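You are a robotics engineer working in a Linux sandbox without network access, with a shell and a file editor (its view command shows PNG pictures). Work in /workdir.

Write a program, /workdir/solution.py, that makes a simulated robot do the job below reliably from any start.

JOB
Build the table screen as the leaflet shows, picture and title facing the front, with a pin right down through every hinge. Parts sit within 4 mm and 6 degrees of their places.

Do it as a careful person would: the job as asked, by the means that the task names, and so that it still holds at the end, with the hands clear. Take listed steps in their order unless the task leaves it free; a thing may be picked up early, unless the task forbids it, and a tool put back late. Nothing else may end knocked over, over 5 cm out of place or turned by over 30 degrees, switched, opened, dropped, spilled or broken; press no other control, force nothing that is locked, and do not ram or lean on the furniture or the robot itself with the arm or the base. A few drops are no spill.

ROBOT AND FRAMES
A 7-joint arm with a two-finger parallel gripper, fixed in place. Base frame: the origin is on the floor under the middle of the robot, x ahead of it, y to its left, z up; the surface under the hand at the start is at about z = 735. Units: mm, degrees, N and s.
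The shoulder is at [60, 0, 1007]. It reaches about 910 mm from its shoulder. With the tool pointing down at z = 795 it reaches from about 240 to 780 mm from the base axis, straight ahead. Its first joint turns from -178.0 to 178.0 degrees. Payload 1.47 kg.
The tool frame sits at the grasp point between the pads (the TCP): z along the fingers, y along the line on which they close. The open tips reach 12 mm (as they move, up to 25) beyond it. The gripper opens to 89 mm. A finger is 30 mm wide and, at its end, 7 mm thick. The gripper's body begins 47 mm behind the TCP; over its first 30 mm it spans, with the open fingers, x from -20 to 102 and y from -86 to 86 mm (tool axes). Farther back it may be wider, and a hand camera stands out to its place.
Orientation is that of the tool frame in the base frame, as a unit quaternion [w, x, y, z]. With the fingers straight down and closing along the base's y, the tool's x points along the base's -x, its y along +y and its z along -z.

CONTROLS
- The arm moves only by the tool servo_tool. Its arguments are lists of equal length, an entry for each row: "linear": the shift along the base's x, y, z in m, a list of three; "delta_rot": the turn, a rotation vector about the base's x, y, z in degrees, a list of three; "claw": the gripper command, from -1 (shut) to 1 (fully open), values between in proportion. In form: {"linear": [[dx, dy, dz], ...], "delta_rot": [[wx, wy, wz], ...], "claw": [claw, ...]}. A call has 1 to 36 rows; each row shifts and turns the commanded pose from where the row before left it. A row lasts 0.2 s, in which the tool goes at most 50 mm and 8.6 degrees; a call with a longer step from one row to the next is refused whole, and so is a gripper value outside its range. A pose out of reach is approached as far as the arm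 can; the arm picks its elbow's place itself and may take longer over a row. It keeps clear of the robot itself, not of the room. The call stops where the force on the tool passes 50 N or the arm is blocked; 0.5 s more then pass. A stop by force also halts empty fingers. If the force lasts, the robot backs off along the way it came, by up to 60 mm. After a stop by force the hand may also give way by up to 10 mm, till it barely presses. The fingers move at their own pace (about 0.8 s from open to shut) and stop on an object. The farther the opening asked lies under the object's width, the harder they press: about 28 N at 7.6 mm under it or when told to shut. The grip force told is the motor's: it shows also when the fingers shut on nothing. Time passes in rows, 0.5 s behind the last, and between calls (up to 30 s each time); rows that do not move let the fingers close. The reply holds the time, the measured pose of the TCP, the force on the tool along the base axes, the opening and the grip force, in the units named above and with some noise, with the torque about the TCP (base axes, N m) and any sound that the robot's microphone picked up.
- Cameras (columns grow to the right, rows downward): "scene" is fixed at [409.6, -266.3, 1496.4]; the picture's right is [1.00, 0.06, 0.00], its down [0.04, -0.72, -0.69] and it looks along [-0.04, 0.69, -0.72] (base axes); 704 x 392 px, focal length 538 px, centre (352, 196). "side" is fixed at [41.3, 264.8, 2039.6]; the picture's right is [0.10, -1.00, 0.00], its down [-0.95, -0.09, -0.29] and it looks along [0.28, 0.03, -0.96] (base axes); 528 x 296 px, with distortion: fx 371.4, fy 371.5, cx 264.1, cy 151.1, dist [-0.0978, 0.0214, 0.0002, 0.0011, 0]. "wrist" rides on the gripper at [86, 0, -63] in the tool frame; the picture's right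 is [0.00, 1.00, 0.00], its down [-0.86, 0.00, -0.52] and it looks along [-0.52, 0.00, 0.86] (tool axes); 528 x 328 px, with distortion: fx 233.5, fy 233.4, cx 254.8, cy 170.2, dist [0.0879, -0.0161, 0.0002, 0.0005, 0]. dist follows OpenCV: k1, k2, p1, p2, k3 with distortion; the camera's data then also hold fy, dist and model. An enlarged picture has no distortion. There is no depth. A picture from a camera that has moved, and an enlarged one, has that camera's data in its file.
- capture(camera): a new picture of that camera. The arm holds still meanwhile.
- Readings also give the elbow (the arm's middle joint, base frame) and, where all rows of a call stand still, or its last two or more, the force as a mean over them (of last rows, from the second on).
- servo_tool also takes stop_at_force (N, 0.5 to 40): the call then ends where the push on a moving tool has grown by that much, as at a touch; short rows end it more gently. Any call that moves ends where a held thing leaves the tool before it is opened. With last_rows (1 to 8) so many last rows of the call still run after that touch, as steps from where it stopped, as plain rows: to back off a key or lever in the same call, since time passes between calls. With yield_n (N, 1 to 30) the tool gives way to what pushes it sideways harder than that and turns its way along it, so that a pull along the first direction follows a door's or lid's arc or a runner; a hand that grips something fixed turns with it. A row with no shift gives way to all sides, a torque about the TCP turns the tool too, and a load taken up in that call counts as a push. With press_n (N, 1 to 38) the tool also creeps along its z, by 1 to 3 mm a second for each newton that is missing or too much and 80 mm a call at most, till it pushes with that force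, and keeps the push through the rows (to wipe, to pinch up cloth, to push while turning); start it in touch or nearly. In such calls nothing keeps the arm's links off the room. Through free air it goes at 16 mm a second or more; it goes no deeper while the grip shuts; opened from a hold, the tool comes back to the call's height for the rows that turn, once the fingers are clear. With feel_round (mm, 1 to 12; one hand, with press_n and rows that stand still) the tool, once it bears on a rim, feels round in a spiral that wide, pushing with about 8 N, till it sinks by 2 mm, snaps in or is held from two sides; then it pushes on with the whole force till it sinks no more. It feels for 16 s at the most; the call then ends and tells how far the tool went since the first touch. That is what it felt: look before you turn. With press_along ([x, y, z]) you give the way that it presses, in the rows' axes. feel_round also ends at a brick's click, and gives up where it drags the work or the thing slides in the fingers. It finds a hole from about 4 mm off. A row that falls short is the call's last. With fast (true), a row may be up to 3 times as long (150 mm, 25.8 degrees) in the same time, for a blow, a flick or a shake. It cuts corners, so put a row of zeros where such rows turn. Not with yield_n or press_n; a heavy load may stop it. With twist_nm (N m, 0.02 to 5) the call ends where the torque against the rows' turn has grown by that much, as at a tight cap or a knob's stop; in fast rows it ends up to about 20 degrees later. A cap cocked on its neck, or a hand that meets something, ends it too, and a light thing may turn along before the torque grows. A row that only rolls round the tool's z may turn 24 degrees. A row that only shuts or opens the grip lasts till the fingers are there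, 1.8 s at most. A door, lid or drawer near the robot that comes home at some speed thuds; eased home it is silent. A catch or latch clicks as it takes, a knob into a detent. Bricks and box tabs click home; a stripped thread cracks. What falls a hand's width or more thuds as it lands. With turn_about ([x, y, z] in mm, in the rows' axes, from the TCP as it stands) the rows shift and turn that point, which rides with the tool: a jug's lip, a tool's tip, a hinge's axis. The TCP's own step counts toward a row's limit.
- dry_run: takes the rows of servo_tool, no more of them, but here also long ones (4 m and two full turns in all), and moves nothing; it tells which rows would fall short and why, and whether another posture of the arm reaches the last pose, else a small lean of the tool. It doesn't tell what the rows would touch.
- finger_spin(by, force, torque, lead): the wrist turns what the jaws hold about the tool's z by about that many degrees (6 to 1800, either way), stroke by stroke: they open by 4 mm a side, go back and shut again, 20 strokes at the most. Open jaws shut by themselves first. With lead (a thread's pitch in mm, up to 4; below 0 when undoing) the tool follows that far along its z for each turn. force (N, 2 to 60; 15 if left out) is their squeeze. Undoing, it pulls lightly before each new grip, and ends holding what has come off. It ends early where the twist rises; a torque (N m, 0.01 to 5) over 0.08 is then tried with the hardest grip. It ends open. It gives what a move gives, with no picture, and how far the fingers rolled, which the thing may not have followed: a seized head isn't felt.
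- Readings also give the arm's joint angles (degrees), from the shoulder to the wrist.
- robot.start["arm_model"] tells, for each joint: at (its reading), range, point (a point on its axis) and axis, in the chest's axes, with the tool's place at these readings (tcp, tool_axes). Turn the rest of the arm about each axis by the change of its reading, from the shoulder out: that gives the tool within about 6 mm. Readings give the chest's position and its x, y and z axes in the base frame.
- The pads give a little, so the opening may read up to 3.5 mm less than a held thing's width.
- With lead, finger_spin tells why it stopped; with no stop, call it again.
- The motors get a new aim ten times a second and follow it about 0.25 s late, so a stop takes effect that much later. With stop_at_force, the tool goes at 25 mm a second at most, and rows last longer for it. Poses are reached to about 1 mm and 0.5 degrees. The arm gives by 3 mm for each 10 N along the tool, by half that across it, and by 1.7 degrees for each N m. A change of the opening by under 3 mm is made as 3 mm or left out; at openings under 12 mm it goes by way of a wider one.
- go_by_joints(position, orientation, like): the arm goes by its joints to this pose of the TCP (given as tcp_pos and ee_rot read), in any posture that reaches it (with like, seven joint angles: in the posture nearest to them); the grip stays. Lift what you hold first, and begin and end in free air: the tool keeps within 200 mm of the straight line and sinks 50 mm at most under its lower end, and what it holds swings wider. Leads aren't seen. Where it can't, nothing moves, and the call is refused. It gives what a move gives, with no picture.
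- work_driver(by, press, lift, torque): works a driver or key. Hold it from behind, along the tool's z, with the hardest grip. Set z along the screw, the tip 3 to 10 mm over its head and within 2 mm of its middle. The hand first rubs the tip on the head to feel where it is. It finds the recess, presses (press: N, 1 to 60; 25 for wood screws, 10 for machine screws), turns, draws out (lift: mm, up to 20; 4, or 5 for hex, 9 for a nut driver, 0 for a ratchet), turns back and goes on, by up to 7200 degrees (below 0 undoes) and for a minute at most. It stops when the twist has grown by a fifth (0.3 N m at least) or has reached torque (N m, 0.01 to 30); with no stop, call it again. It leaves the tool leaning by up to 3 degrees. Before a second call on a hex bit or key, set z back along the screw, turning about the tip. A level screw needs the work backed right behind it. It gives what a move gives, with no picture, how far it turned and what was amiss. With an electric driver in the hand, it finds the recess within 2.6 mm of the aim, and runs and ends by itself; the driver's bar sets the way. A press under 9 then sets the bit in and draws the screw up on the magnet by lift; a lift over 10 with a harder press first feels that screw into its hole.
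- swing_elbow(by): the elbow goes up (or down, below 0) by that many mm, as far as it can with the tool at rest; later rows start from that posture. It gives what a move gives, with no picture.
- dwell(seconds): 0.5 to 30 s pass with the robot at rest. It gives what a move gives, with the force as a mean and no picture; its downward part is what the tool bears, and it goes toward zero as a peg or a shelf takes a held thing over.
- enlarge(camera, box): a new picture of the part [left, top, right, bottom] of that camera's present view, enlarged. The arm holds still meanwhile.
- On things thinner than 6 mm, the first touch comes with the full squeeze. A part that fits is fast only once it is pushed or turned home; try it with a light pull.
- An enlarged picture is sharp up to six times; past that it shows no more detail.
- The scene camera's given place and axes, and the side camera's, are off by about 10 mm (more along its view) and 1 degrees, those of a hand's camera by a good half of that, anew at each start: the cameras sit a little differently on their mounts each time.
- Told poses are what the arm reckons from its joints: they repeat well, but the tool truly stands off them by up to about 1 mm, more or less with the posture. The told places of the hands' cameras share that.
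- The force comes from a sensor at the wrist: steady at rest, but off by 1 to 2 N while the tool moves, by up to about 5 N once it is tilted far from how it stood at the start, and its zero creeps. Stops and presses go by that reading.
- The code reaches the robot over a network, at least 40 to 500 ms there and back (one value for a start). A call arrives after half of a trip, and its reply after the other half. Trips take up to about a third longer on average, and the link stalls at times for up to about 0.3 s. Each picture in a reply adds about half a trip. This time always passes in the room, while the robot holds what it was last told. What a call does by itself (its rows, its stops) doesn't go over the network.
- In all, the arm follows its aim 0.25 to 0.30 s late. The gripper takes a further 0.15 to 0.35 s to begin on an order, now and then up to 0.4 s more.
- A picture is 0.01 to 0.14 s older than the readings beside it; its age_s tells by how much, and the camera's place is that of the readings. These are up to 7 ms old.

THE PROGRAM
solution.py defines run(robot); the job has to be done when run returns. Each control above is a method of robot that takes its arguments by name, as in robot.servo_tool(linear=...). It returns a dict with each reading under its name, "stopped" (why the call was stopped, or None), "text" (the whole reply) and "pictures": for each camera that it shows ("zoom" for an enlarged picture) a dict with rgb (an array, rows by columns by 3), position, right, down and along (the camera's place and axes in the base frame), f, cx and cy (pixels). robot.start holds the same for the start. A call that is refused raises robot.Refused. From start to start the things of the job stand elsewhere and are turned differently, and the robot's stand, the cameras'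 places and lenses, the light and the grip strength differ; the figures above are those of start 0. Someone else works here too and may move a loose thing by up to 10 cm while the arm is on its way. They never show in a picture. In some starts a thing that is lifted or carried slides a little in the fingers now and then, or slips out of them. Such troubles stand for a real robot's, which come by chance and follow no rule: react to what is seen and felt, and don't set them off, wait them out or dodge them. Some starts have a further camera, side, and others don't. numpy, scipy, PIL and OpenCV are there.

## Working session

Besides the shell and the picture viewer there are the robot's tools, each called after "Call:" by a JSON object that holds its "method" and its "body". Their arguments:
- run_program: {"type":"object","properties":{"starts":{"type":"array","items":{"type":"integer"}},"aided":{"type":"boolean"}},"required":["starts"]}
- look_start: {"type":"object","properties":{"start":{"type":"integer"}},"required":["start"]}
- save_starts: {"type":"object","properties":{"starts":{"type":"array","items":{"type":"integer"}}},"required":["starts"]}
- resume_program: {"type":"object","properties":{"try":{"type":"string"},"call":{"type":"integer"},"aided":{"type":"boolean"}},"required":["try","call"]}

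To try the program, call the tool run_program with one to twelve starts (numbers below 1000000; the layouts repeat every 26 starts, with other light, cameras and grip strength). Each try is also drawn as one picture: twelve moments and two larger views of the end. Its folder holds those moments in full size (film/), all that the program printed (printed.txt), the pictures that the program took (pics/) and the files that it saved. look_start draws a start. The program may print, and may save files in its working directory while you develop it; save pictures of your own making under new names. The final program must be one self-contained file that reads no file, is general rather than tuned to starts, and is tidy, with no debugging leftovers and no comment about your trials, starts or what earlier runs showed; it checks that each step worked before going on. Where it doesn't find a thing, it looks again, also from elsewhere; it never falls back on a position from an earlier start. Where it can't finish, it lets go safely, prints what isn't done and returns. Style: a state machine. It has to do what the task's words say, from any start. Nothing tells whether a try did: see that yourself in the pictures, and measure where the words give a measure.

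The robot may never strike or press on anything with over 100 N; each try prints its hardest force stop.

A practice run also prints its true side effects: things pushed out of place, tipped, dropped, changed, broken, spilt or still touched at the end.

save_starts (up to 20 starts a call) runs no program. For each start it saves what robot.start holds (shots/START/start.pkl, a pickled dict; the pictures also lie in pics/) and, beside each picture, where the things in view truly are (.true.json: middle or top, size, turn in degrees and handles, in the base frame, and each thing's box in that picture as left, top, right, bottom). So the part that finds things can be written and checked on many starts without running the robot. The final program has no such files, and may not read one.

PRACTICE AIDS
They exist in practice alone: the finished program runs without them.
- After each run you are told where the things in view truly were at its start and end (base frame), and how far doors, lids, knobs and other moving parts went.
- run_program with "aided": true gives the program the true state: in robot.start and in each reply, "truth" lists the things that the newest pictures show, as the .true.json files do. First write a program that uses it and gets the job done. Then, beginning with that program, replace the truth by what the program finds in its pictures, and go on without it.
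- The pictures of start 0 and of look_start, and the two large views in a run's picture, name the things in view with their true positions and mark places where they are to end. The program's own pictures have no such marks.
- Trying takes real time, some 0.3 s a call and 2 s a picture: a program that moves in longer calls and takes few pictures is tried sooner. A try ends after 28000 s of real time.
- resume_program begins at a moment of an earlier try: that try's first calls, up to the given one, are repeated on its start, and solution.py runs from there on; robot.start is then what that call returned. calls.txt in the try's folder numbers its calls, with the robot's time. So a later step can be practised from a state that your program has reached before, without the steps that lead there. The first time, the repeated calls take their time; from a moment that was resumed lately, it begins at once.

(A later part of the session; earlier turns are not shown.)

```bash
cd /workdir && cat src/60_job.py
```

```text
# ---------------------------------------------------------------- the job

TOUCH = 7.0         # N


class Job:
    """A state machine: each state is a method that returns the next one.

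    find_plinth, calibrate and survey come first.  Then each part goes through choose, align_hinge (a pin),
    locate, pick, carry, insert, release and check, and inspect ends the job.  A part that is not where it
    should be goes through search, lift_fallen and set_down; any other trouble leads to recover.
    """

    def __init__(self, robot):
        self.robot, self.arm = robot, Arm(robot)
        self.leaves = [Leaf(i) for i in range(6)]
        self.parts = self.leaves + [Pin(j) for j in range(5)] + [Title()]
        self.part = self.plinth = None
        self.calibrated = False
        self.views, self.surveys = [], 0    # pictures of the board; the surveys since anything was touched
        self.troubles = 0

    def run(self):
        state = self.find_plinth
        while state:
            try:
                state = state()
            except (Trouble, self.robot.Refused) as trouble:
                print(f"{state.__name__}: {trouble}")
                if state == self.give_up:
                    break
                self.troubles += 1
                state = self.recover if self.troubles < 20 else self.give_up
        undone = [part.name for part in self.parts if not part.placed]
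        print("Not done: " + ", ".join(undone) if undone else "The screen is built.")

    # ---- helpers

    def level(self, above_sockets):
        return self.plinth.p[2] + above_sockets

    @property
    def free_level(self):
        """At this height of the TCP the empty hand clears the parts."""
        return self.level(155)

    @property
    def carry_level(self):
        """At this height of the TCP the held part clears the others."""
        return self.level(130) + max(35, -(self.part.grip(self.part.body) @ self.arm.aim.R[2]).min())

    def view_from(self, point, yaw, lean, distance, radius, level=None):
        if self.arm.twisted:
            self.arm.untwist()
        self.arm.travel(self.arm.stance(point, yaw, lean, distance), level or self.free_level)
        return self.arm.look(point, radius)

    def holding(self):
        arm, part = self.arm, self.part
        return bool(part and part.grip) and arm.opening == 0 and abs(arm.gap - part.width) < min(3, part.width / 2)

    # ---- finding the plinth

    def slab_candidates(self, views):
        spots = grid(span(800, 12), span(800, 12), [SURFACE + 30])
        spots = spots[abs(np.hypot(*spots[:, :2].T) - 525) < 275]
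        found = []
        for view in views:
            pixels = view.project(spots)
            dark = view.read(view.map("shade"), pixels) * view.read(view.clear, pixels) > 0.3
            found += candidates(SLAB, [view], spots[dark], attitudes_of(np.arange(0, 180, 7.5), 0 * EX), 2, 100)
        return [pose for score, pose in sorted(found, key=lambda pair: -pair[0]) if score > 0.45][:4]

    def hide_placed(self, view, plinth):
        for part in self.parts:
            if part.placed:
                view.hide_shape(part.shape, plinth @ self.plinth.inverse() @ part.pose)

    def sight_plinth(self, guess):
        """Looks at the plinth from above.  Gives its pose, or None where it isn't there."""
        view = self.view_from(guess.p, guess.yaw + 30, -10, 380, 190, HIGH)
        rise, tilt = (0.01, 0.001) if self.calibrated else (15, 1)
        _, pose = max((settle(PLINTH, [view], guess.turned(flip), (20, 20, rise, 0, 0, 5)) for flip in (0, 180)),
                      key=lambda pair: pair[0])
        self.hide_placed(view, pose)
        agreement, pose = fit(PLINTH, [view], pose, (9, 9, rise, tilt, tilt, 2))
        return pose if agreement > 0.6 else None

    def follow_plinth(self, plinth):
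        """Where the board clearly stands elsewhere than it did, takes note of that for all that is on it."""
        if self.calibrated:
            if np.linalg.norm(plinth.p - self.plinth.p) < 12 and abs(wrap(plinth.yaw - self.plinth.yaw)) < 6:
                return
            shift = plinth @ self.plinth.inverse()
            for part in self.parts:
                part.pose, part.home = part.pose and shift @ part.pose, part.home and shift @ part.home
                part.berths = [(shift @ place, short) for place, short in part.berths]
        self.plinth, self.views, self.surveys = plinth, [], 0

    def find_plinth(self):
        views = [View(picture, Camera(told_pose(picture))) for picture in self.robot.start["pictures"].values()]
        for bearing in (None, 0, 45, 90, -45, -90):
            if bearing is not None:
                views = [self.view_from(520 * toward(bearing) + SURFACE * EZ, bearing + 90, -15, 430, 400, HIGH)]
            for guess in self.slab_candidates(views):
                z = self.plinth.p[2] if self.calibrated else guess.p[2] + 12
                guess = Pose(np.r_[guess.p[:2], z], guess.R).turned(180 * (wrap(guess.yaw - heading(guess.p)) < 0))
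                plinth = self.sight_plinth(guess)
                if plinth:
                    self.follow_plinth(plinth)
                    return self.resume if self.calibrated else self.calibrate
        print("The plinth is nowhere to be seen.")
        return self.give_up

    def calibrate(self):
        sightings = []
        for x, yaw, lean, distance in ((0, 180, -25, 300), (0, 180, 10, 260), (-100, 150, 0, 240), (-90, 90, -25, 260),
                                       (90, 90, -25, 260), (100, 30, 0, 240), (0, 0, 10, 260), (0, 0, -25, 300),
                                       (-80, -25, 0, 240), (0, -40, 0, 400)):
            view = self.view_from(self.plinth((x, 0, 0)), self.plinth.yaw + yaw, lean, distance, 0.37 * distance)
            _, pose = settle(PLINTH, [view], self.plinth, (12, 12, 10, 0, 0, 1.5))
            agreement, pose = fit(PLINTH, [view], pose, (9, 9, 9, 1, 1, 2))
            if agreement > 0.6:
                sightings.append((view, pose))
        if len(sightings) < 7:
            raise Trouble("too few clear views of the plinth")
        agreement, self.plinth = calibrate(self.arm.camera, sightings)
        if agreement < 0.6:
            self.arm.camera.mount = self.arm.told_mount
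            raise Trouble("the views of the plinth disagree")
        self.calibrated = True
        return self.survey

    # ---- finding the parts

    def photograph_board(self):
        """Takes pictures of the whole board; from other places each time that nothing came of it."""
        rounds = (((-290, -80, -110, 10), (-110, -130, -130, 10), (110, -130, -50, 10), (290, -80, -70, 10)),
                  ((280, -50, 0, -15), (90, -90, 30, -15), (-90, -90, 150, -15), (-280, -50, 180, -15)),
                  ((-260, -110, -170, -25), (-80, -130, 120, -25), (80, -130, 60, -25), (260, -110, -10, -25)))
        self.arm.rise(self.free_level)
        self.arm.grip(FULL_GAP)
        views = [self.view_from(self.plinth((x, y, 10)), self.plinth.yaw + yaw, lean, 360, 160)
                 for x, y, yaw, lean in rounds[self.surveys % len(rounds)]]
        for view in views:
            self.hide_placed(view, self.plinth)
        self.surveys += 1
        return views

    def survey(self):
        self.views = self.photograph_board()
        return self.choose

    def spots(self, material, height):
        """Places at that height over the board where the pictures show the material."""
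        points = [np.zeros((0, 3))]
        for view in self.views:
            rows, columns = np.nonzero((view.map(material) > 0.5) & (view.clear > 0))
            points.append(view.on_level(np.c_[columns, rows], self.level(BOARD_LEVEL + height)))
        local = self.plinth.inverse()(np.vstack(points))
        local = local[(abs(local[:, 0]) < 440) & (abs(local[:, 1] + 80) < 180)]
        cells = np.unique((local[:, :2] / 4).round(), axis=0) * 4
        return self.plinth(np.c_[cells, np.full(len(cells), BOARD_LEVEL + height)])

    def whereabouts(self, part):
        """Where the survey seems to show the part as it stands in a holder, the likeliest first."""
        spots = self.spots(part.shape.material, part.stands_at + part.shape.middle[2])
        spots = spots[(abs(self.plinth.inverse()(spots)[:, :2]) > (175, 50)).any(1)]
        attitudes = self.plinth.R @ attitudes_of(part.yaws, 0 * EX)
        found = candidates(part.shape, self.views, spots, attitudes, 5, max(20, part.shape.radius))
        return [pose for score, pose in found if score > 0.3]

    def examine(self, part, guess):
        """Looks at a standing part from close by.  Gives its pose, or None where it isn't there."""
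        shape = part.shape
        for _ in range(3):
            view = self.view_from(guess(shape.middle), guess.yaw + part.sights[0], 0, 230, shape.radius + 20)
            results = []
            for flip in (0, 180)[:1 + shape.flat]:
                score, pose = settle(shape, [view], guess.turned(flip), part.vague)
                agreement, pose = fit(shape, [view], pose, part.free, (5, 2.5, 1.2, 0.8))
                results.append((score + agreement / 4, score, agreement, pose))
            _, score, agreement, pose = max(results, key=lambda result: result[0])
            if score < 0.5 or agreement < 0.35:
                return None
            if np.linalg.norm(pose.p - guess.p) < 12 and abs(wrap(pose.yaw - guess.yaw)) < 25 and agreement > part.sure:
                return pose
            guess = pose
        return None

    def choose(self):
        part = self.part = next((part for part in self.parts if not part.placed), None)
        if part is None:
            return self.inspect
        if not self.views or (isinstance(part, Title) and not part.lost and not self.surveys):
            return self.survey
        part.tries += 1
        if part.tries > 9:
            return self.give_up
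        return self.align_hinge if isinstance(part, Pin) else self.search if part.lost else self.locate

    def find_standing(self, part):
        """Finds the part in its holder, and blots it and all false leads out of the survey."""
        last_seen = [part.pose] if part.pose and part.pose.tilt < 1 else []
        for guess in last_seen + self.whereabouts(part):
            pose = self.examine(part, guess)
            for view in self.views:
                view.hide_shape(part.shape, pose or guess)
            if pose:
                part.pose = pose.upright()
                part.home = part.home or part.pose
                return True
        return False

    def locate(self):
        self.arm.rise(self.free_level)
        self.arm.grip(max(self.part.opening, 60))
        if self.find_standing(self.part):
            return self.pick
        return self.search if self.surveys else self.survey

    # ---- moving a part

    def take(self, grasp, width):
        """Lowers the open fingers round the part, grips it and lifts it."""
        arm, part = self.arm, self.part
        target = part.pose @ grasp
        arm.move(target.shifted(45 * EZ))
        part.lost, self.surveys = True, 0
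        if arm.move(target, 3, TOUCH) and arm.pose.p[2] > target.p[2] + 1.5:
            raise Trouble(f"the fingers met something over the {part.name}")
        arm.grip(0)
        part.grip, part.width = grasp.inverse(), width
        if not self.holding():
            raise Trouble(f"the fingers missed the {part.name}")
        arm.move(drawn_in(target.shifted((20 - part.body[:, 2].min()) * EZ)), 10)

    def pick(self):
        arm, part = self.arm, self.part
        seat = self.plinth @ part.seat
        grasps = [part.grasp(lean) for lean in part.leans]
        grasp = next((g for g in grasps if all(in_reach((at @ g).shifted(45 * EZ)) for at in (part.pose, seat))), None)
        if grasp is None:
            return self.lift_fallen
        arm.opening = part.opening + SPARE * part.lost      # one that fell back may lean in its holder
        part.berths = [(part.pose, 0.0)]
        arm.travel((part.pose @ grasp).shifted(45 * EZ), self.free_level, bound_for=seat.p)
        self.take(grasp, part.thickness)
        return self.carry

    def hold_at(self, pose, step, touch=None):
        """Moves the held part to the pose.  Tells whether it met something."""
        met = self.arm.move(pose @ self.part.grip.inverse(), step, touch)
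        if not self.holding():
            raise Trouble(f"the {self.part.name} slipped out")
        return met

    def hover(self, seat, aside):
        return seat @ Pose(aside + (self.part.depth + self.part.clearance) * EZ)

    def carry(self):
        arm, part = self.arm, self.part
        hover = self.hover(self.plinth @ part.seat, part.aside)
        target, level = hover @ part.grip.inverse(), self.carry_level
        arm.rise(level, 25)
        if isinstance(part, Title) and abs(wrap(tool_yaw(target.R) - tool_yaw(arm.aim.R))) < 15:
            arm.move(drawn_in(at_level(target, level)), 30)
        else:
            arm.travel(target, level, 30)
        self.hold_at(hover, 5, TOUCH)
        return self.insert

    def see_grip(self):
        """Sees how the part sits in the fingers.  Gives the picture, with the hand and the part blotted out."""
        arm, part = self.arm, self.part
        held = arm.pose @ part.grip
        view = arm.look(held(part.in_hand[0]), part.in_hand[1], fingers=not isinstance(part, Leaf))
        pivot, starts = part.grip.inverse()((0, 0, 10)), [held.shifted(-slide * EZ) for slide in part.slides]
        for spread in part.loose:
            fits = [fit(part.held_shape, [view], start, spread, (2.5, 1.2, 0.6), pivot) for start in starts]
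            agreement, pose = max(fits, key=lambda pair: pair[0] + 0.003 * pair[1].p[2])
            if agreement > 0.6:
                held, part.grip = pose, view.carrier.inverse() @ pose
                break
        view.hide_fingers(arm.gap)
        view.hide_shape(part.shape, held)
        return view

    def see_seat(self):
        """Gives the held part's seat as seen from here."""
        part, view = self.part, self.see_grip()
        if isinstance(part, Pin):
            leaf = self.leaves[part.index + 1]
            agreement, pose = fit(leaf.shape, [view], leaf.pose, (1, 1, 0.05, 0.5, 0.05, 0.3), (2, 1, 0.6))
            seat = Pose(pose((-KNUCKLE_X, 0, LEAF_HEIGHT)), self.plinth.R)
        elif isinstance(part, Title):
            return self.plinth @ part.seat
        else:
            self.hide_placed(view, self.plinth)
            agreement, plinth = fit(PLINTH, [view], self.plinth, (1, 1, 0.05, 0.01, 0.01, 0.03), (2, 1, 0.8))
            seat = plinth @ part.seat
        if agreement < 0.45:
            raise Trouble(f"the seat of the {part.name} is not where it was")
        return seat

    def lower_into(self, see, probes, aside=np.zeros(3), short=0.0):
        """Feels the held part into the seat that `see` gives, to `short` of the end.  Tells whether it went in."""
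        arm, part = self.arm, self.part
        for x, y in probes:
            seat = see()
            way = ((aside * (1, 0, 0) + (x, y, part.depth + 6), 3), ((x, y, part.depth + 4), 2),
                   ((x, y, short or -3), 1.2 if part.depth < 20 else 2.5))
            for place, step in way:
                if self.hold_at(seat @ Pose(place), step, TOUCH):
                    break
            height = (arm.pose @ part.grip).p[2] - seat.p[2]
            if height < min(part.depth - 3.5, 6 + short):
                return True
            arm.move(arm.aim.shifted(max(part.depth + 8 - height, 5) * EZ), 5)
            self.hold_at(self.hover(seat, aside), 5, TOUCH)
        return False

    def insert(self):
        return self.release if self.lower_into(self.see_seat, self.part.probes, self.part.aside) else self.set_down

    def let_go(self):
        arm, part = self.arm, self.part
        arm.grip(*((13, 5) if part.width < 8 else (part.width + SPARE, 2)))
        part.grip = None
        arm.move(drawn_in(arm.aim.shifted(45 * EZ)), 12)

    def release(self):
        self.let_go()
        return self.check

    # ---- checking

    def seen_at(self, part, place):
        """Looks at a seat or holder.  Gives the part's pose there, or None where it isn't there."""
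        shape = part.shape
        self.arm.opening = max(part.opening, 60)
        views = [self.view_from(place(shape.middle), place.yaw + sight, 0, 230, shape.radius + 20)
                 for sight in part.sights]
        if isinstance(part, Pin):
            spread, starts = (2, 2, 4, 0.01, 0.01, 0.01), [place.shifted(proud * EZ) for proud in range(0, 50, 6)]
        else:
            spread, starts = (1, 1, 1, 3, 0.5, 1), [place @ Pose(R=turn(lean * EX)) for lean in (0, -4.5, 4.5)]
        agreement, pose = max((fit(shape, views, start, spread) for start in starts), key=lambda pair: pair[0])
        score = likeness(shape, views, pose.p[None], pose.R)[0]
        return pose if agreement > 0.45 and score + agreement > part.seated else None

    def straighten(self, leaf):
        """A leaf has play in its socket; fingers that close round it without gripping set it upright."""
        arm = self.arm
        target = self.plinth @ leaf.seat @ leaf.grasp(0)
        arm.opening = 34
        arm.travel(target.shifted(45 * EZ), self.free_level)
        if not arm.move(target.shifted(12 * EZ), 3, TOUCH):
            arm.grip(8, 4)
            arm.grip(13, 4)
        arm.move(target.shifted(45 * EZ), 12)

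    def press_home(self, pin):
        """Pushes a pin that stands proud down with the tips of the shut fingers."""
        arm, seat = self.arm, self.plinth @ pin.seat
        tips = Pose((0, 0, PIN_HEAD + finger_reach(0)), tool_axes(0))
        above = (pin.pose @ tips).shifted(15 * EZ)
        arm.opening = 0
        arm.travel(above, self.free_level)
        arm.move(above)
        arm.move(above.shifted((seat.p[2] - pin.pose.p[2] - 18) * EZ), 2, 2 * TOUCH)
        arm.move(above, 12)

    def stands_right(self, part):
        """Sees that the part is in its seat, and sets it right where it leans or stands proud."""
        seat, middle = self.plinth @ part.seat, part.shape.middle
        for touch_ups in range(3, -1, -1):
            pose = self.seen_at(part, seat)
            if pose is None:
                return False
            part.pose = pose
            if touch_ups and isinstance(part, Leaf) and pose.tilt > 1.5:
                self.straighten(part)
            elif touch_ups and isinstance(part, Pin) and pose.p[2] > seat.p[2] + 1.8:
                self.press_home(part)
            else:
                return np.linalg.norm(pose(middle) - seat(middle)) < 3

    def check(self):
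        self.part.placed = self.stands_right(self.part)
        return self.choose

    def align_hinge(self):
        """Both leaves have to stand upright for their knuckles to line up; a pinned leaf does."""
        index = self.part.index
        for leaf in self.leaves[index + bool(index):index + 2]:
            if not self.stands_right(leaf):
                leaf.placed = False
                return self.choose
        return self.locate

    def inspect(self):
        """A last look at the whole screen, from two sides.  The pins hold the leaves in their sockets."""
        middle = self.plinth((0, 0, 60))
        self.arm.opening = FULL_GAP
        views = [self.view_from(middle, self.plinth.yaw + side, 5, 330, 115) for side in (-50, 10)]
        for part in self.parts[len(self.leaves):]:
            agreement, pose = fit(part.shape, views, part.pose, (2, 2, 2, 0.01, 0.01, 0.01))
            if agreement < 0.45 or np.linalg.norm(pose.p - self.plinth(part.seat.p)) > 3:
                part.placed = self.stands_right(part)
        return self.withdraw if all(part.placed for part in self.parts) else self.choose

    def withdraw(self):
        self.arm.rise(HIGH)
        return None

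    # ---- a part that has fallen or strayed

    def tall_blocks(self):
        """Bounds of the parts that are in their places, and of the pins' rack."""
        return ([part.pose(part.body) for part in self.parts if part.placed]
                + [part.home(part.holder) for part in self.parts if part.home and isinstance(part, Pin)])

    def socket_blocks(self):
        return [(self.plinth @ at)(grid([-x - 1, x + 1], [-y - 1, y + 1], [-10, 1])) for at, x, y in RIMS]

    def all_blocks(self):
        """Bounds of all that is in the way of the hand, with the leaflet behind the board and the robot's foot."""
        others = [part for part in self.parts if part is not self.part]
        for part in others:
            if not part.pose:
                self.find_standing(part)
        fixed = [grid([-700, 700], [-700, 700], [TABLE_LEVEL]), grid([-400, 400], [-215, 105], [BOARD_LEVEL]),
                 grid([-171, 171], [-46, 46], [-13]), grid([-500, 500], [110, 300], [240])]
        fixed += [grid([146, 181], [25, 56], [-14]) * corner for corner in grid([-1, 1], [-1, 1], [1])]
        return ([self.plinth(points) for points in fixed] + self.socket_blocks() + [rod(0, (150, 2000))]
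                + [part.home(part.holder) for part in self.parts if part.home]
                + [part.pose(part.body) for part in others if part.pose])

    def strays(self):
        """Where two new surveys seem to show the part, in any attitude, the likeliest first."""
        shape, found = self.part.rough, []
        self.views = self.photograph_board() + self.photograph_board()
        for view in self.views:
            for points in self.tall_blocks() + self.socket_blocks() * (shape.material == "brass"):
                view.hide(points)
        for attitudes, heights in self.part.rests:
            spots = np.vstack([self.spots(shape.material, height) for height in heights])
            found += candidates(shape, self.views, spots, attitudes, 8, 30)
        return [pose for score, pose in sorted(found, key=lambda pair: -pair[0]) if score > 0.3][:8]

    def study(self, guess):
        """Looks at the part from three sides.  Gives its pose in any attitude, or None where it isn't there."""
        part, shape, views = self.part, self.part.bare, []
        middle = guess(shape.middle)
        for side in (-115, 0, 115):
            views.append(self.view_from(middle, heading(middle - SHOULDER) + side, 3, 290, shape.radius + 25))
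            for points in self.tall_blocks():
                views[-1].hide(points)
            if len(views) > 1:
                score, pose = settle(part.rough, views, guess, part.roam)
                if score < 0.3:
                    return None
        attitudes = pose.R @ part.variants
        places, results = pose(shape.middle) - attitudes @ shape.middle, []
        spin = 0.01 if isinstance(part, Pin) else 3
        sunk = np.maximum(self.level(BOARD_LEVEL - 2) - places[:, 2] - attitudes[:, 2, 2] * part.body[:, 2].min(), 0)
        for k in np.argsort(sunk / 40 - likeness(shape, views, places, attitudes))[:4]:
            score, pose = settle(shape, views, Pose(places[k], attitudes[k]), (2.5, 2.5, 2.5, 4, 3, spin))
            agreement, pose = fit(shape, views, pose, (3, 3, 3, 3, 3, spin), (3, 2, 1.2, 0.8), shape.middle)
            results.append((agreement + score / 2 + 0.04 * (k == 0), score, agreement, pose))
        _, score, agreement, pose = max(results, key=lambda result: result[0])
        return pose if score > part.alike[0] and agreement > part.alike[1] else None

    def search(self):
        """Looks for the part where it was last seen, in its holder, and then all over the board."""
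        part = self.part
        self.arm.rise(self.free_level)
        self.arm.grip(FULL_GAP)
        pose = (part.pose and self.study(part.pose)) or (part.home and self.seen_at(part, part.home))
        pose = pose or next(filter(None, map(self.study, self.strays())), None)
        if pose is None:
            return self.choose
        part.pose, seat = pose, self.plinth @ part.seat
        if np.linalg.norm(pose(part.body) - seat(part.body), axis=1).max() < 3:
            part.placed = True
            return self.choose
        if pose.tilt > 9:
            return self.lift_fallen
        part.pose = pose.upright()
        return self.pick

    def lift_fallen(self):
        """Takes the part with the hand aslant, so that it can be stood in an empty holder."""
        arm, part = self.arm, self.part
        holders = [other.home.turned(yaw) for other in self.parts for yaw in part.holder_yaws
                   if type(other) is type(part) and other.home and (other.placed or other is part)]
        clearings = self.plinth(grid(span(330, 30), range(-180, 61, 30), [BOARD_LEVEL]))
        for plan in Righting(part, self.all_blocks(), holders, clearings).plans(part.pose):
            target = part.pose @ plan.grasp
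            try:
                arm.swing(target)
            except self.robot.Refused:
                continue
            arm.grip(plan.width + SPARE)
            part.berths = plan.berths
            arm.move(drawn_in(at_level(target, self.level(190))))
            if arm.move(target.shifted(45 * EZ), 5, TOUCH):
                raise Trouble(f"the hand met something on its way to the {part.name}")
            self.take(plan.grasp, plan.width)
            return self.set_down
        print(f"There is no room to take the {part.name}.")
        return self.give_up

    def see_bare_grip(self):
        """Sees how a part that was taken aslant sits in the fingers; it may have turned about their line."""
        arm, part = self.arm, self.part
        held, pivot = arm.pose @ part.grip, part.grip.inverse()((0, 0, finger_reach(part.width) - 5))
        view = arm.look(held(part.body.mean(0)), 0.62 * np.ptp(part.body, axis=0).max())
        line = abs(part.grip.R[1])
        spread = np.r_[1.5 - 1.2 * line, 0.2 + 3 * line]
        agreement, pose = max((fit(part.bare, [view], held.nudged(np.r_[0, 0, -slide, 0, 0, 0]), spread, pivot=pivot)
                               for slide in part.slides[:4]), key=lambda pair: pair[0])
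        if agreement > 0.55:
            part.grip = view.carrier.inverse() @ pose

    def set_down(self):
        """Brings the held part to the first of its berths that the arm reaches, and lets go of it there."""
        arm, part = self.arm, self.part
        for place, short in part.berths:
            try:
                arm.swing(place @ part.grip.inverse())
                break
            except self.robot.Refused:
                continue
        else:
            raise Trouble(f"no place for the {part.name} is in reach")
        arm.move(drawn_in(at_level(place @ part.grip.inverse(), self.carry_level)), 25)
        upright = place.tilt < 1
        self.hold_at(self.hover(place, 0) if upright else place.shifted(20 * EZ), 5, TOUCH)

        def see():
            self.see_bare_grip()
            return place
        along = part.grip.R[1, :2]
        probes = [a * along + b * along[::-1] * (1, -1)
                  for a, b in ((0, 0), (0, 0), (0, 1.7), (0, -1.7), (1.7, 0), (-1.7, 0), (0, 3.4), (0, -3.4))]
        if not (upright and self.lower_into(see, probes, short=short)):
            self.hold_at(place.shifted(short * EZ), 2, TOUCH)
        self.let_go()
        part.pose = place
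        arm.untwist()
        return self.choose

    # ---- when things go wrong

    def recover(self):
        """Gets the hand clear and the arm into a plain posture, and sees that the plinth is still there."""
        arm, part = self.arm, self.part
        if part and not self.holding():
            arm.grip(max(arm.opening, min(arm.gap + SPARE, FULL_GAP), 30))
        arm.move(drawn_in(arm.aim.shifted(45 * EZ * (arm.aim.p[2] < HIGH - 45))), 12)
        arm.untwist()
        plinth = self.calibrated and self.sight_plinth(self.plinth)
        if plinth:
            self.follow_plinth(plinth)
        return self.resume if plinth or self.holding() else self.find_plinth    # a held part may hide the plinth

    def resume(self):
        if self.holding():
            return self.set_down
        if self.part and self.part.grip:
            self.part.grip = None
            return self.check
        return self.choose

    def give_up(self):
        """Lowers whatever is in the hand onto bare board till it rests, lets go and withdraws."""
        if self.holding():
            spot = self.plinth @ Pose((120, -100, BOARD_LEVEL), DOWN)
            self.arm.travel(spot, HIGH, 25)
            self.arm.move(spot, 5, TOUCH)
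            self.let_go()
        return self.withdraw


def run(robot):
    Job(robot).run()
```

```bash
cd /workdir && ls runs/034_start16 runs/034_start16/film | head -40; cat runs/034_start16/printed.txt; tail -n 130 runs/034_start16/calls.txt | cut -c1-200
```

```text
runs/034_start16:
calls.txt
film
film.png
pics
printed.txt
solution.py

runs/034_start16/film:
00_0s.png
01_39s.png
02_85s.png
03_153s.png
04_220s.png
05_309s.png
06_433s.png
07_600s.png
08_789s.png
09_975s.png
10_1145s.png
11_1274s.png
Not done: pin 4, pin 5, title plate
401 961.3 s servo_tool
402 965.2 s servo_tool
403 966.9 s servo_tool
404 971.0 s servo_tool
405 972.2 s servo_tool
406 974.7 s servo_tool
407 975.8 s go_by_joints
408 977.7 s servo_tool
409 981.0 s servo_tool
410 981.3 s enlarge
411 983.3 s servo_tool
412 984.6 s servo_tool
413 992.3 s servo_tool
414 993.9 s servo_tool
415 996.2 s servo_tool
416 998.1 s servo_tool
417 1000.4 s servo_tool
418 1001.7 s go_by_joints
419 1008.6 s servo_tool
420 1009.0 s enlarge
421 1010.6 s servo_tool
422 1014.1 s servo_tool
423 1014.4 s enlarge
424 1017.5 s servo_tool
425 1020.3 s go_by_joints
426 1022.2 s servo_tool
427 1024.1 s servo_tool
428 1027.8 s servo_tool
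429 1029.0 s servo_tool
430 1033.1 s servo_tool
431 1034.8 s servo_tool
432 1038.9 s servo_tool
433 1040.2 s servo_tool
434 1042.4 s servo_tool
435 1043.5 s go_by_joints
436 1045.4 s servo_tool
437 1048.7 s servo_tool
438 1049.0 s enlarge
439 1051.2 s servo_tool
440 1052.5 s servo_tool
441 1060.2 s servo_tool
442 1061.8 s servo_tool
443 1064.1 s servo_tool
444 1066.0 s servo_tool
445 1068.3 s servo_tool
446 1069.6 s go_by_joints
447 1076.5 s servo_tool
448 1076.8 s enlarge
449 1078.5 s servo_tool
450 1082.0 s servo_tool
451 1082.3 s enlarge
452 1085.4 s servo_tool
453 1088.2 s go_by_joints
454 1090.1 s servo_tool
455 1091.9 s servo_tool
456 1095.6 s servo_tool
457 1096.9 s servo_tool
458 1100.8 s servo_tool
459 1102.7 s servo_tool
460 1106.7 s servo_tool
461 1108.0 s servo_tool
462 1110.5 s servo_tool
463 1111.6 s go_by_joints
464 1113.5 s servo_tool
465 1116.8 s servo_tool
466 1117.1 s enlarge
467 1119.3 s servo_tool
468 1120.5 s servo_tool
469 1128.2 s servo_tool
470 1129.9 s servo_tool
471 1132.2 s servo_tool
472 1134.1 s servo_tool
473 1136.3 s servo_tool
474 1137.7 s go_by_joints
475 1144.5 s servo_tool
476 1144.9 s enlarge
477 1146.5 s servo_tool
478 1150.0 s servo_tool
479 1150.4 s enlarge
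480 1153.5 s servo_tool
481 1156.3 s go_by_joints
482 1158.2 s servo_tool
483 1160.0 s servo_tool
484 1163.7 s servo_tool
485 1165.0 s servo_tool
486 1168.9 s servo_tool
487 1171.2 s servo_tool
488 1175.2 s servo_tool
489 1176.5 s servo_tool
490 1179.0 s servo_tool
491 1180.1 s go_by_joints
492 1182.0 s servo_tool
493 1185.2 s servo_tool
494 1185.6 s enlarge
495 1187.7 s servo_tool
496 1189.0 s servo_tool
497 1196.7 s servo_tool
498 1198.4 s servo_tool
499 1200.7 s servo_tool
500 1202.5 s servo_tool
501 1204.8 s servo_tool
502 1206.1 s go_by_joints
503 1213.0 s servo_tool
504 1213.4 s enlarge
505 1215.0 s servo_tool
506 1218.5 s servo_tool
507 1218.8 s enlarge
508 1221.9 s servo_tool
509 1224.7 s go_by_joints
510 1226.6 s servo_tool
511 1228.5 s servo_tool
512 1232.1 s servo_tool
513 1233.4 s servo_tool
514 1237.5 s servo_tool
515 1239.2 s servo_tool
516 1243.3 s servo_tool
517 1244.5 s servo_tool
518 1246.8 s servo_tool
519 1247.9 s go_by_joints
520 1249.8 s servo_tool
521 1253.1 s servo_tool
522 1253.4 s enlarge
523 1255.6 s servo_tool
524 1256.8 s servo_tool
525 1264.5 s servo_tool
526 1266.2 s servo_tool
527 1268.5 s servo_tool
528 1270.4 s servo_tool
529 1272.7 s servo_tool
530 1274.0 s go_by_joints
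```

```bash
cd /workdir && cat src/50_parts.py; cat devhook.py; cat mk.py
```

```text
# ---------------------------------------------------------------- how each kind of part is handled

class Part:
    """One step of the leaflet.  Each kind of part gives these class values, in its own frame:

    body, holder        bounds of the part and of the holder that it comes in
    stands_at, yaws     the height of its frame over the board, and the turns to look for, in the holder
    sights              the sides from which it is looked at
    vague, free         the doubt in its pose there, before and in the fit of its edges
    sure, alike         what it takes to believe a sighting: the agreement if it stands; likeness and agreement if not
    seated              the sum of both that tells it from an empty seat or holder
    thickness, opening  the gap of the fingers on it, and before they take it
    leans               how the hand may lean in that grasp
    in_hand             the point and radius to look at while it is held
    loose, slides       the doubt in its pose in the fingers; how far it may have slid down
    depth, clearance    how deep it goes into its seat; how high over that it is held first
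    probes              the offsets at which it is tried, till it goes in
    rests, roam         the attitudes and heights that it may have after a fall; the doubt in them
    variants            the turns that look much the same
    pinches             where a fallen one can be taken: (point, the hand's yaw, width)
    lays, holder_yaws   the tips in which it may be laid down; the turns in which it fits a holder
    """

    def __init__(self, name, seat):
        self.name, self.seat = name, seat
        self.placed, self.lost, self.tries = False, False, 0
        self.pose = self.home = None        # where it was last seen; where it stood in its holder
        self.grip = self.width = None       # its pose in the tool's frame and the fingers' gap, while held
        self.berths = []                    # where it can be set down from that grip


FLIPS = turn([(0, 0, 0), (0, 0, 180), (0, 180, 0), (180, 0, 0)])
ALL_ROUND = np.arange(0, 360, 15)


class Leaf(Part):
    body, holder = grid([-33, 33], [-6, 6], [0, 113]), grid([-23, 23], [-9, 9], [0, 12])
    stands_at, yaws, sights = 0.0, ALL_ROUND, (-35,)
    vague, free = (5, 5, 0, 0, 0, 8), (3, 3, 0.2, 3, 0.3, 3)
    sure, alike, seated = 0.62, (0.72, 0.52), 0.9
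    thickness, opening, leans = 5.0, 30.0, (0, -5, 5, -10, 10, -15, 15, -20, 20, -25, 25)
    in_hand = ((26, 0, 72), 46)
    loose, slides = ((0.15, 0.7, 4, 0.3, 0.1, 0.4), (3, 0.7, 4, 0.3, 3, 0.4)), np.arange(0, 28, 3)
    depth, clearance = SOCKET_DEPTH, 25.0
    probes = ((0, 0), (0, 0), (2, 0), (-2, 0), (0, 1.8), (0, -1.8), (4, 0))
    rests = ((attitudes_of(ALL_ROUND, 0 * EX), (62, 76, 92)),
             (attitudes_of(ALL_ROUND, 90 * EX, -90 * EX), (4, 12, 22, 34)),
             (attitudes_of(ALL_ROUND, 90 * EY, -90 * EY), (23, 40, 53)))
    roam, variants = (5, 6, 5, 9, 7, 9), FLIPS
    lays, holder_yaws = (90 * EX, -90 * EX, 90 * EY, -90 * EY), (0, 180)

    def __init__(self, index):
        super().__init__(COLOURS[index] + " leaf", LEAF_SEATS[index])
        self.aside = np.array([7, -10 if index % 2 else 10, 0])     # away from its neighbour
        self.shape, self.held_shape = leaf_shape(COLOURS[index]), held_leaf_shape(COLOURS[index])
        self.bare = self.rough = leaf_shape(COLOURS[index], bare=True)
        left, right = 9.0 * (index > 0), 9.0 * (index < 5)          # the knuckles stand out by so much
        self.pinches = [((-left / 2, 0, 78), 90, 45.8 + left), ((0, 0, 88), 0, 6.4),
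                        ((-left / 2, 0, 98), 90, 45.8 + left), ((right / 2, 0, 45), 90, 45.8 + right),
                        ((right / 2, 0, 24), 90, 45.8 + right), ((0, 0, 36), 0, 6.4)]

    @staticmethod
    def grasp(lean):
        return Pose((0, 0, LEAF_HEIGHT - 8), tool_axes(0, lean))


class Pin(Part):
    body, holder = grid([-8, 8], [-8, 8], [-PIN_SHAFT, PIN_HEAD]), grid([-48, 48], [-12, 12], [-10, 0])
    stands_at, yaws, sights = PIN_RACK_HEIGHT, (0,), (0, 110)
    vague, free = (5, 5, 0, 0, 0, 0), (3, 3, 0.1, 0.01, 0.01, 0.01)
    sure, alike, seated = 0.55, (0.62, 0.45), 0.9
    thickness, opening, leans = 15.0, 32.0, (0,)
    in_hand = ((0, 0, -33), 48)
    loose, slides = ((1.5, 0.7, 4, 0.01, 0.01, 0.01),), (0, 3, 6, 9)
    depth, clearance = PIN_SHAFT, 20.0
    probes = ((0, 0), (0, 0), (2.5, 0), (-2.5, 0), (5, 0), (-5, 0))
    rests = ((np.eye(3)[None], (-5, 7, 15, 24, 37)),)
    roam, variants = (4, 4, 5, 0, 0, 0), attitudes_of(range(0, 360, 2), *np.outer(range(62, 116, 4), EX))
    pinches = (((0, 0, 4.5), 90, 14.8), ((0, 0, -20), 90, 3.2), ((0, 0, -45), 90, 3.2))
    lays, holder_yaws = (86 * EX,), ALL_ROUND
    aside, bare = np.zeros(3), pin_shape(bare=True)
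    shape = held_shape = rough = pin_shape()

    def __init__(self, index):
        super().__init__(f"pin {index + 1}", PIN_SEATS[index])
        self.index = index

    @staticmethod
    def grasp(lean):
        return Pose((0, 0, 26.5), tool_axes(0, lean))


class Title(Part):
    body, holder = grid([-30, 30], [-2.5, 2.5], [0, 25]), grid([-37, 37], [-8, 8], [0, 9])
    stands_at, yaws, sights = 0.0, np.arange(0, 360, 10), (-60,)
    vague, free = (10, 5, 0, 0, 0, 8), (3, 3, 0.2, 1, 0.2, 3)
    sure, alike, seated = 0.63, (0.8, 0.63), 1.25
    thickness, opening, leans = 60.0, 76.0, (15,)
    in_hand = ((0, 0, 12), 32)
    loose, slides = ((0.7, 0.7, 3, 0.5, 0.4, 0.4),), (0, 2.5, 5, 7.5, 10)
    depth, clearance = TITLE_SOCKET_DEPTH, 14.0
    probes = ((0, 0), (0, 0), (0, -1.3), (0, 1.3), (2, 0), (-2, 0), (0, -2.6), (0, 2.6))
    rests = ((attitudes_of(ALL_ROUND, 0 * EX), (12, 20, 29)),
             (attitudes_of(ALL_ROUND, 90 * EX, -90 * EX), (2, 7, 19, 30)))
    roam, variants = (5, 6, 5, 9, 7, 9), FLIPS
    pinches = (((0, 0, 19), 90, 59.6), ((0, 0, 12), 90, 59.6), ((0, 0, 6), 90, 59.6))
    lays, holder_yaws = (-90 * EX, 90 * EX), (0, 180)
    aside, shape = -6 * EY, title_shape()
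    held_shape = bare = rough = title_shape(bare=True)

    def __init__(self):
        super().__init__("title plate", TITLE_SEAT)

    @staticmethod
    def grasp(lean):
        R = tool_axes(-90, lean)
        return Pose(14.5 * EZ - 20 * R[:, 2], R)


# ======== development hooks ========
import pickle as _pk, sys as _sys, traceback as _tb
np.set_printoptions(precision=1, suppress=True, linewidth=220)
_D = dict(pics=[], fits=[], truth=None, t=0, job=None)
_notes = []
def _n(*a): _notes.append('%6.1f ' % _D['t'] + ' '.join(str(x) for x in a))
class _Proxy:
    def __init__(s, r): s._r = r; s.start = r.start; s.Refused = r.Refused
    def __getattr__(s, name):
        f = getattr(s._r, name)
        def g(**kw):
            r = f(**kw); _D['t'] = r.get('t', _D['t'])
            if r.get('truth') is not None and r.get('pictures'): _D['truth'] = r['truth']
            if r.get('pictures'): _D['lastpic'] = list(r['pictures'].values())[0]
            std = ('t','tcp_pos','ee_rot','contact_force','moment','finger_gap','gripper_force','joint angles','elbow',"joints allow a turn about the tool's z of",'chest position','chest axes')
            extra = [l[:150] for l in r['text'].split('\n') if l.split(':')[0] not in std and 'mean' not in l and 'changed by as much' not in l and not r.get('pictures')]
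            if extra: _n('   TEXT', extra, r.get('joint angles'))
            return r
        return g
def _wrap(cls, name, after):
    f = getattr(cls, name)
    def g(self, *a, **k):
        r = f(self, *a, **k); after(self, r, *a, **k); return r
    g.__name__ = name; setattr(cls, name, g)
def _rel(a, b): d = a.inverse() @ b; return np.r_[d.p, turn_vector(d.R)]
def _ps(p): return (p.p, p.R)
def _look(arm, v, *a, **k):
    j = _D['job']; p = dict(_D['lastpic']); p['rgb'] = cv2.imencode('.png', p['rgb'])[1]
    v.id = len(_D['pics'])
    _D['pics'].append(dict(pic=p, carrier=_ps(v.carrier), gap=arm.gap, t=_D['t'], truth=_D['truth'], tag=_sys._getframe(2).f_code.co_name.replace('view_from', _sys._getframe(3).f_code.co_name) + ' ' + (j.part.name if j.part else ''), fits=[]))
_wrap(Arm, 'look', _look)
_fit0, _settle0 = fit, settle
def fit(shape, views, pose, *a, **k):
    q, p = _fit0(shape, views, pose, *a, **k)
    for v in views:
        if hasattr(v, 'id'): _D['pics'][v.id]['fits'].append((q, _ps(p), [(c.points, c.signal, c.facing) for c in shape.pieces]))
    _D['fits'].append('%.2f' % q); return q, p
def settle(*a, **k):
    q, p = _settle0(*a, **k); _D['fits'].append('s%.2f' % q); return q, p
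def _q(): s = ' '.join(_D['fits'][-24:]); _D['fits'] = []; return '#%d [%s]' % (len(_D['pics']) - 1, s)
def _tr(j, part, pose):
    T = [t for t in _D['truth'] or [] if t['name'].split()[0] in (part.name.split()[0], 'hinge' if part.name[:3] == 'pin' else '')]
    if not T or pose is None: return ''
    c = {'purple': (4.5, 0, 56), 'red': (-4.5, 0, 56), 'pin': (0, 0, -32), 'title': (0, 0, 12.4)}.get(part.name.split()[0], (0, 0, 56))
    t = min(T, key=lambda t: np.linalg.norm(pose(c) - t['centre'])); return 'TRUE %s tilt %s' % (pose.inverse()(t['centre']) - c, t.get('tilt'))
_wrap(Job, 'find_plinth', lambda j, r: _n('plinth', _q(), j.plinth and j.plinth.p))
_wrap(Job, 'calibrate', lambda j, r: _n('cal', _q(), j.plinth.p, round(j.plinth.yaw, 2), 'he', _rel(j.arm.told_mount, j.arm.camera.mount)))
_wrap(Job, 'survey', lambda j, r: _n('survey', _q()))
_wrap(Job, 'examine', lambda j, r, part, guess, *a, **k: _n('examine', part.name, _q(), j.plinth.inverse()(guess.p), r and _rel(j.plinth, r), _tr(j, part, r)))
_wrap(Job, 'take', lambda j, r, *a: (_D.update(grip0=j.part.grip), j.part.pose.tilt > 1 and _n('TOOK gap', j.arm.gap, j.arm.joints)))
_wrap(Job, 'see_seat', lambda j, r, *a, **k: _n('   measure', _q(), 'slid', _rel(_D['grip0'], j.part.grip), 'seat', _rel(j.plinth @ j.part.seat, r)[:3], _tr(j, j.part, j.arm.pose @ j.part.grip)))
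_wrap(Job, 'hold_at', lambda j, r, pose, *a, **k: r and _n('   touch at', _rel(j.plinth @ j.part.seat, j.arm.pose @ j.part.grip)[:3], 'aim', _rel(pose, j.arm.pose @ j.part.grip)[:3]))
_wrap(Job, 'seen_at', lambda j, r, part, at: _n('   seen', part.name, _q(), r and round(float(np.linalg.norm(r(part.shape.middle) - at(part.shape.middle))), 1), r and _rel(at, r), _tr(j, part, r)))
_wrap(Job, 'straighten', lambda j, r, leaf: _n('   STRAIGHTENED', leaf.name))
_wrap(Arm, 'untwist', lambda a, r: _n('UNTWIST', a.joints))
_wrap(Job, 'press_home', lambda j, r, p: _n('   PRESSED', p.name))
_wrap(Job, 'inspect', lambda j, r: _n('inspect', _q()))
_wrap(Job, 'sight_plinth', lambda j, r, g: j.calibrated and _n('SIGHT', _q(), r and _rel(j.plinth, r)))
_wrap(Job, 'strays', lambda j, r: _n('STRAYS', _q(), [tuple(j.plinth.inverse()(p(j.part.rough.middle)).round().astype(int).tolist()) for p in r[:4]]))
_wrap(Job, 'study', lambda j, r, g: _n('STUDY', j.part.name, _q(), j.plinth.inverse()(g(j.part.rough.middle)), r and (j.plinth.inverse()(r(j.part.rough.middle)), round(r.tilt, 1), j.plinth.R.T @ r.R[:, 2], j.plinth.R.T @ r.R[:, 1]), _tr(j, j.part, r)))
_wrap(Job, 'see_bare_grip', lambda j, r: _n('   BARE', _q(), 'slid', _rel(_D['grip0'], j.part.grip), _tr(j, j.part, j.arm.pose @ j.part.grip)))
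_wrap(Job, 'set_down', lambda j, r: _n('SETDOWN', j.part.name, j.plinth.inverse()(j.part.pose.p), round(j.part.pose.tilt)))
_wrap(Arm, 'swing', lambda a, r, t: round(tool_tilt(t)) and _n('   SWING tilt', round(tool_tilt(t)), 'roll', round(wrist_roll(t)), a.joints))
_plans0 = Righting.plans
def _plans(self, pose):
    for p in _plans0(self, pose):
        _n('PLAN', p.width, 'q', p.grasp.p, 'tilt %.0f -> %.0f' % (tool_tilt(pose @ p.grasp), tool_tilt(p.berths[0][0] @ p.grasp)), _D['job'].plinth.inverse()(p.berths[0][0].p), 'lying' * (p.berths[0][0].tilt > 1), 'short %.1f cost %.0f' % (p.berths[0][1], p.cost)); yield p
Righting.plans = _plans
_cand0 = candidates
def candidates(shape, *a):
    r = _cand0(shape, *a); _D['fits'].append('c' + ','.join('%.2f' % s for s, p in r)); return r
_print = print
def print(*a): _n('PRINT', *a); _print(*a)
def run(robot):
    j = _D['job'] = Job(_Proxy(robot))
    try: j.run()
    except Exception: _n(_tb.format_exc()); raise
    finally:
        open('notes.txt', 'w').write('\n'.join(_notes) + '\n'); c = j.arm.camera
        _pk.dump(dict(pics=_D['pics'], mount=_ps(c.mount), grey=c.grey, plinth=j.plinth and _ps(j.plinth)), open('log.pkl', 'wb'))
import sys,dev
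dev.build('solution.py',open('devhook.py').read()+''.join(open(f).read() for f in sys.argv[2:]) if sys.argv[1]=='dev' else '')
compile(open('solution.py').read(),'s','exec')
```

View /workdir/runs/034_start16/film.png

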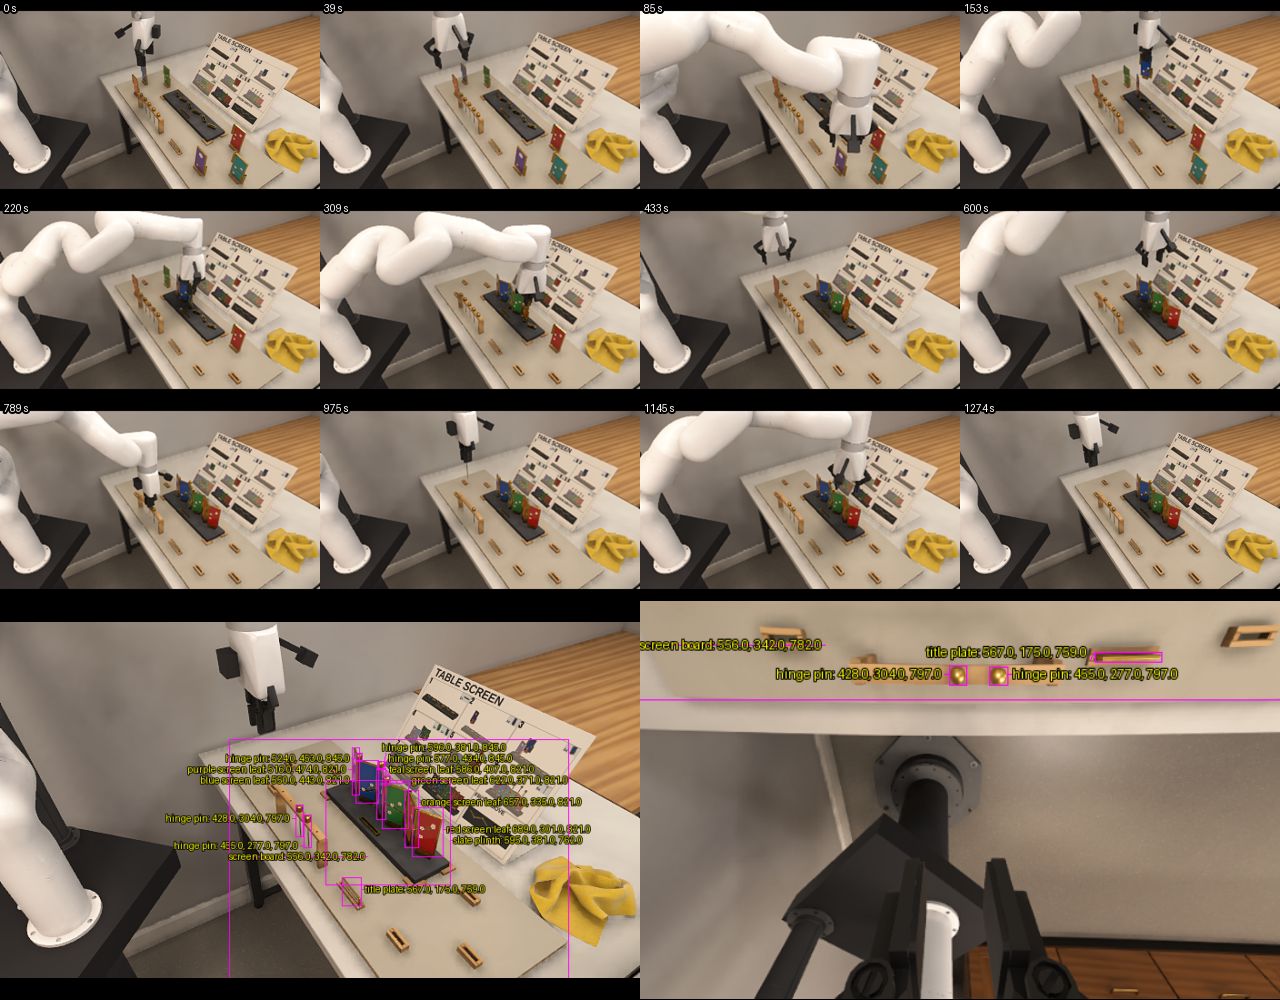

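```bash
cd /workdir && python3 mk.py dev && wc -l solution.py
```

```text
1566 solution.py
```

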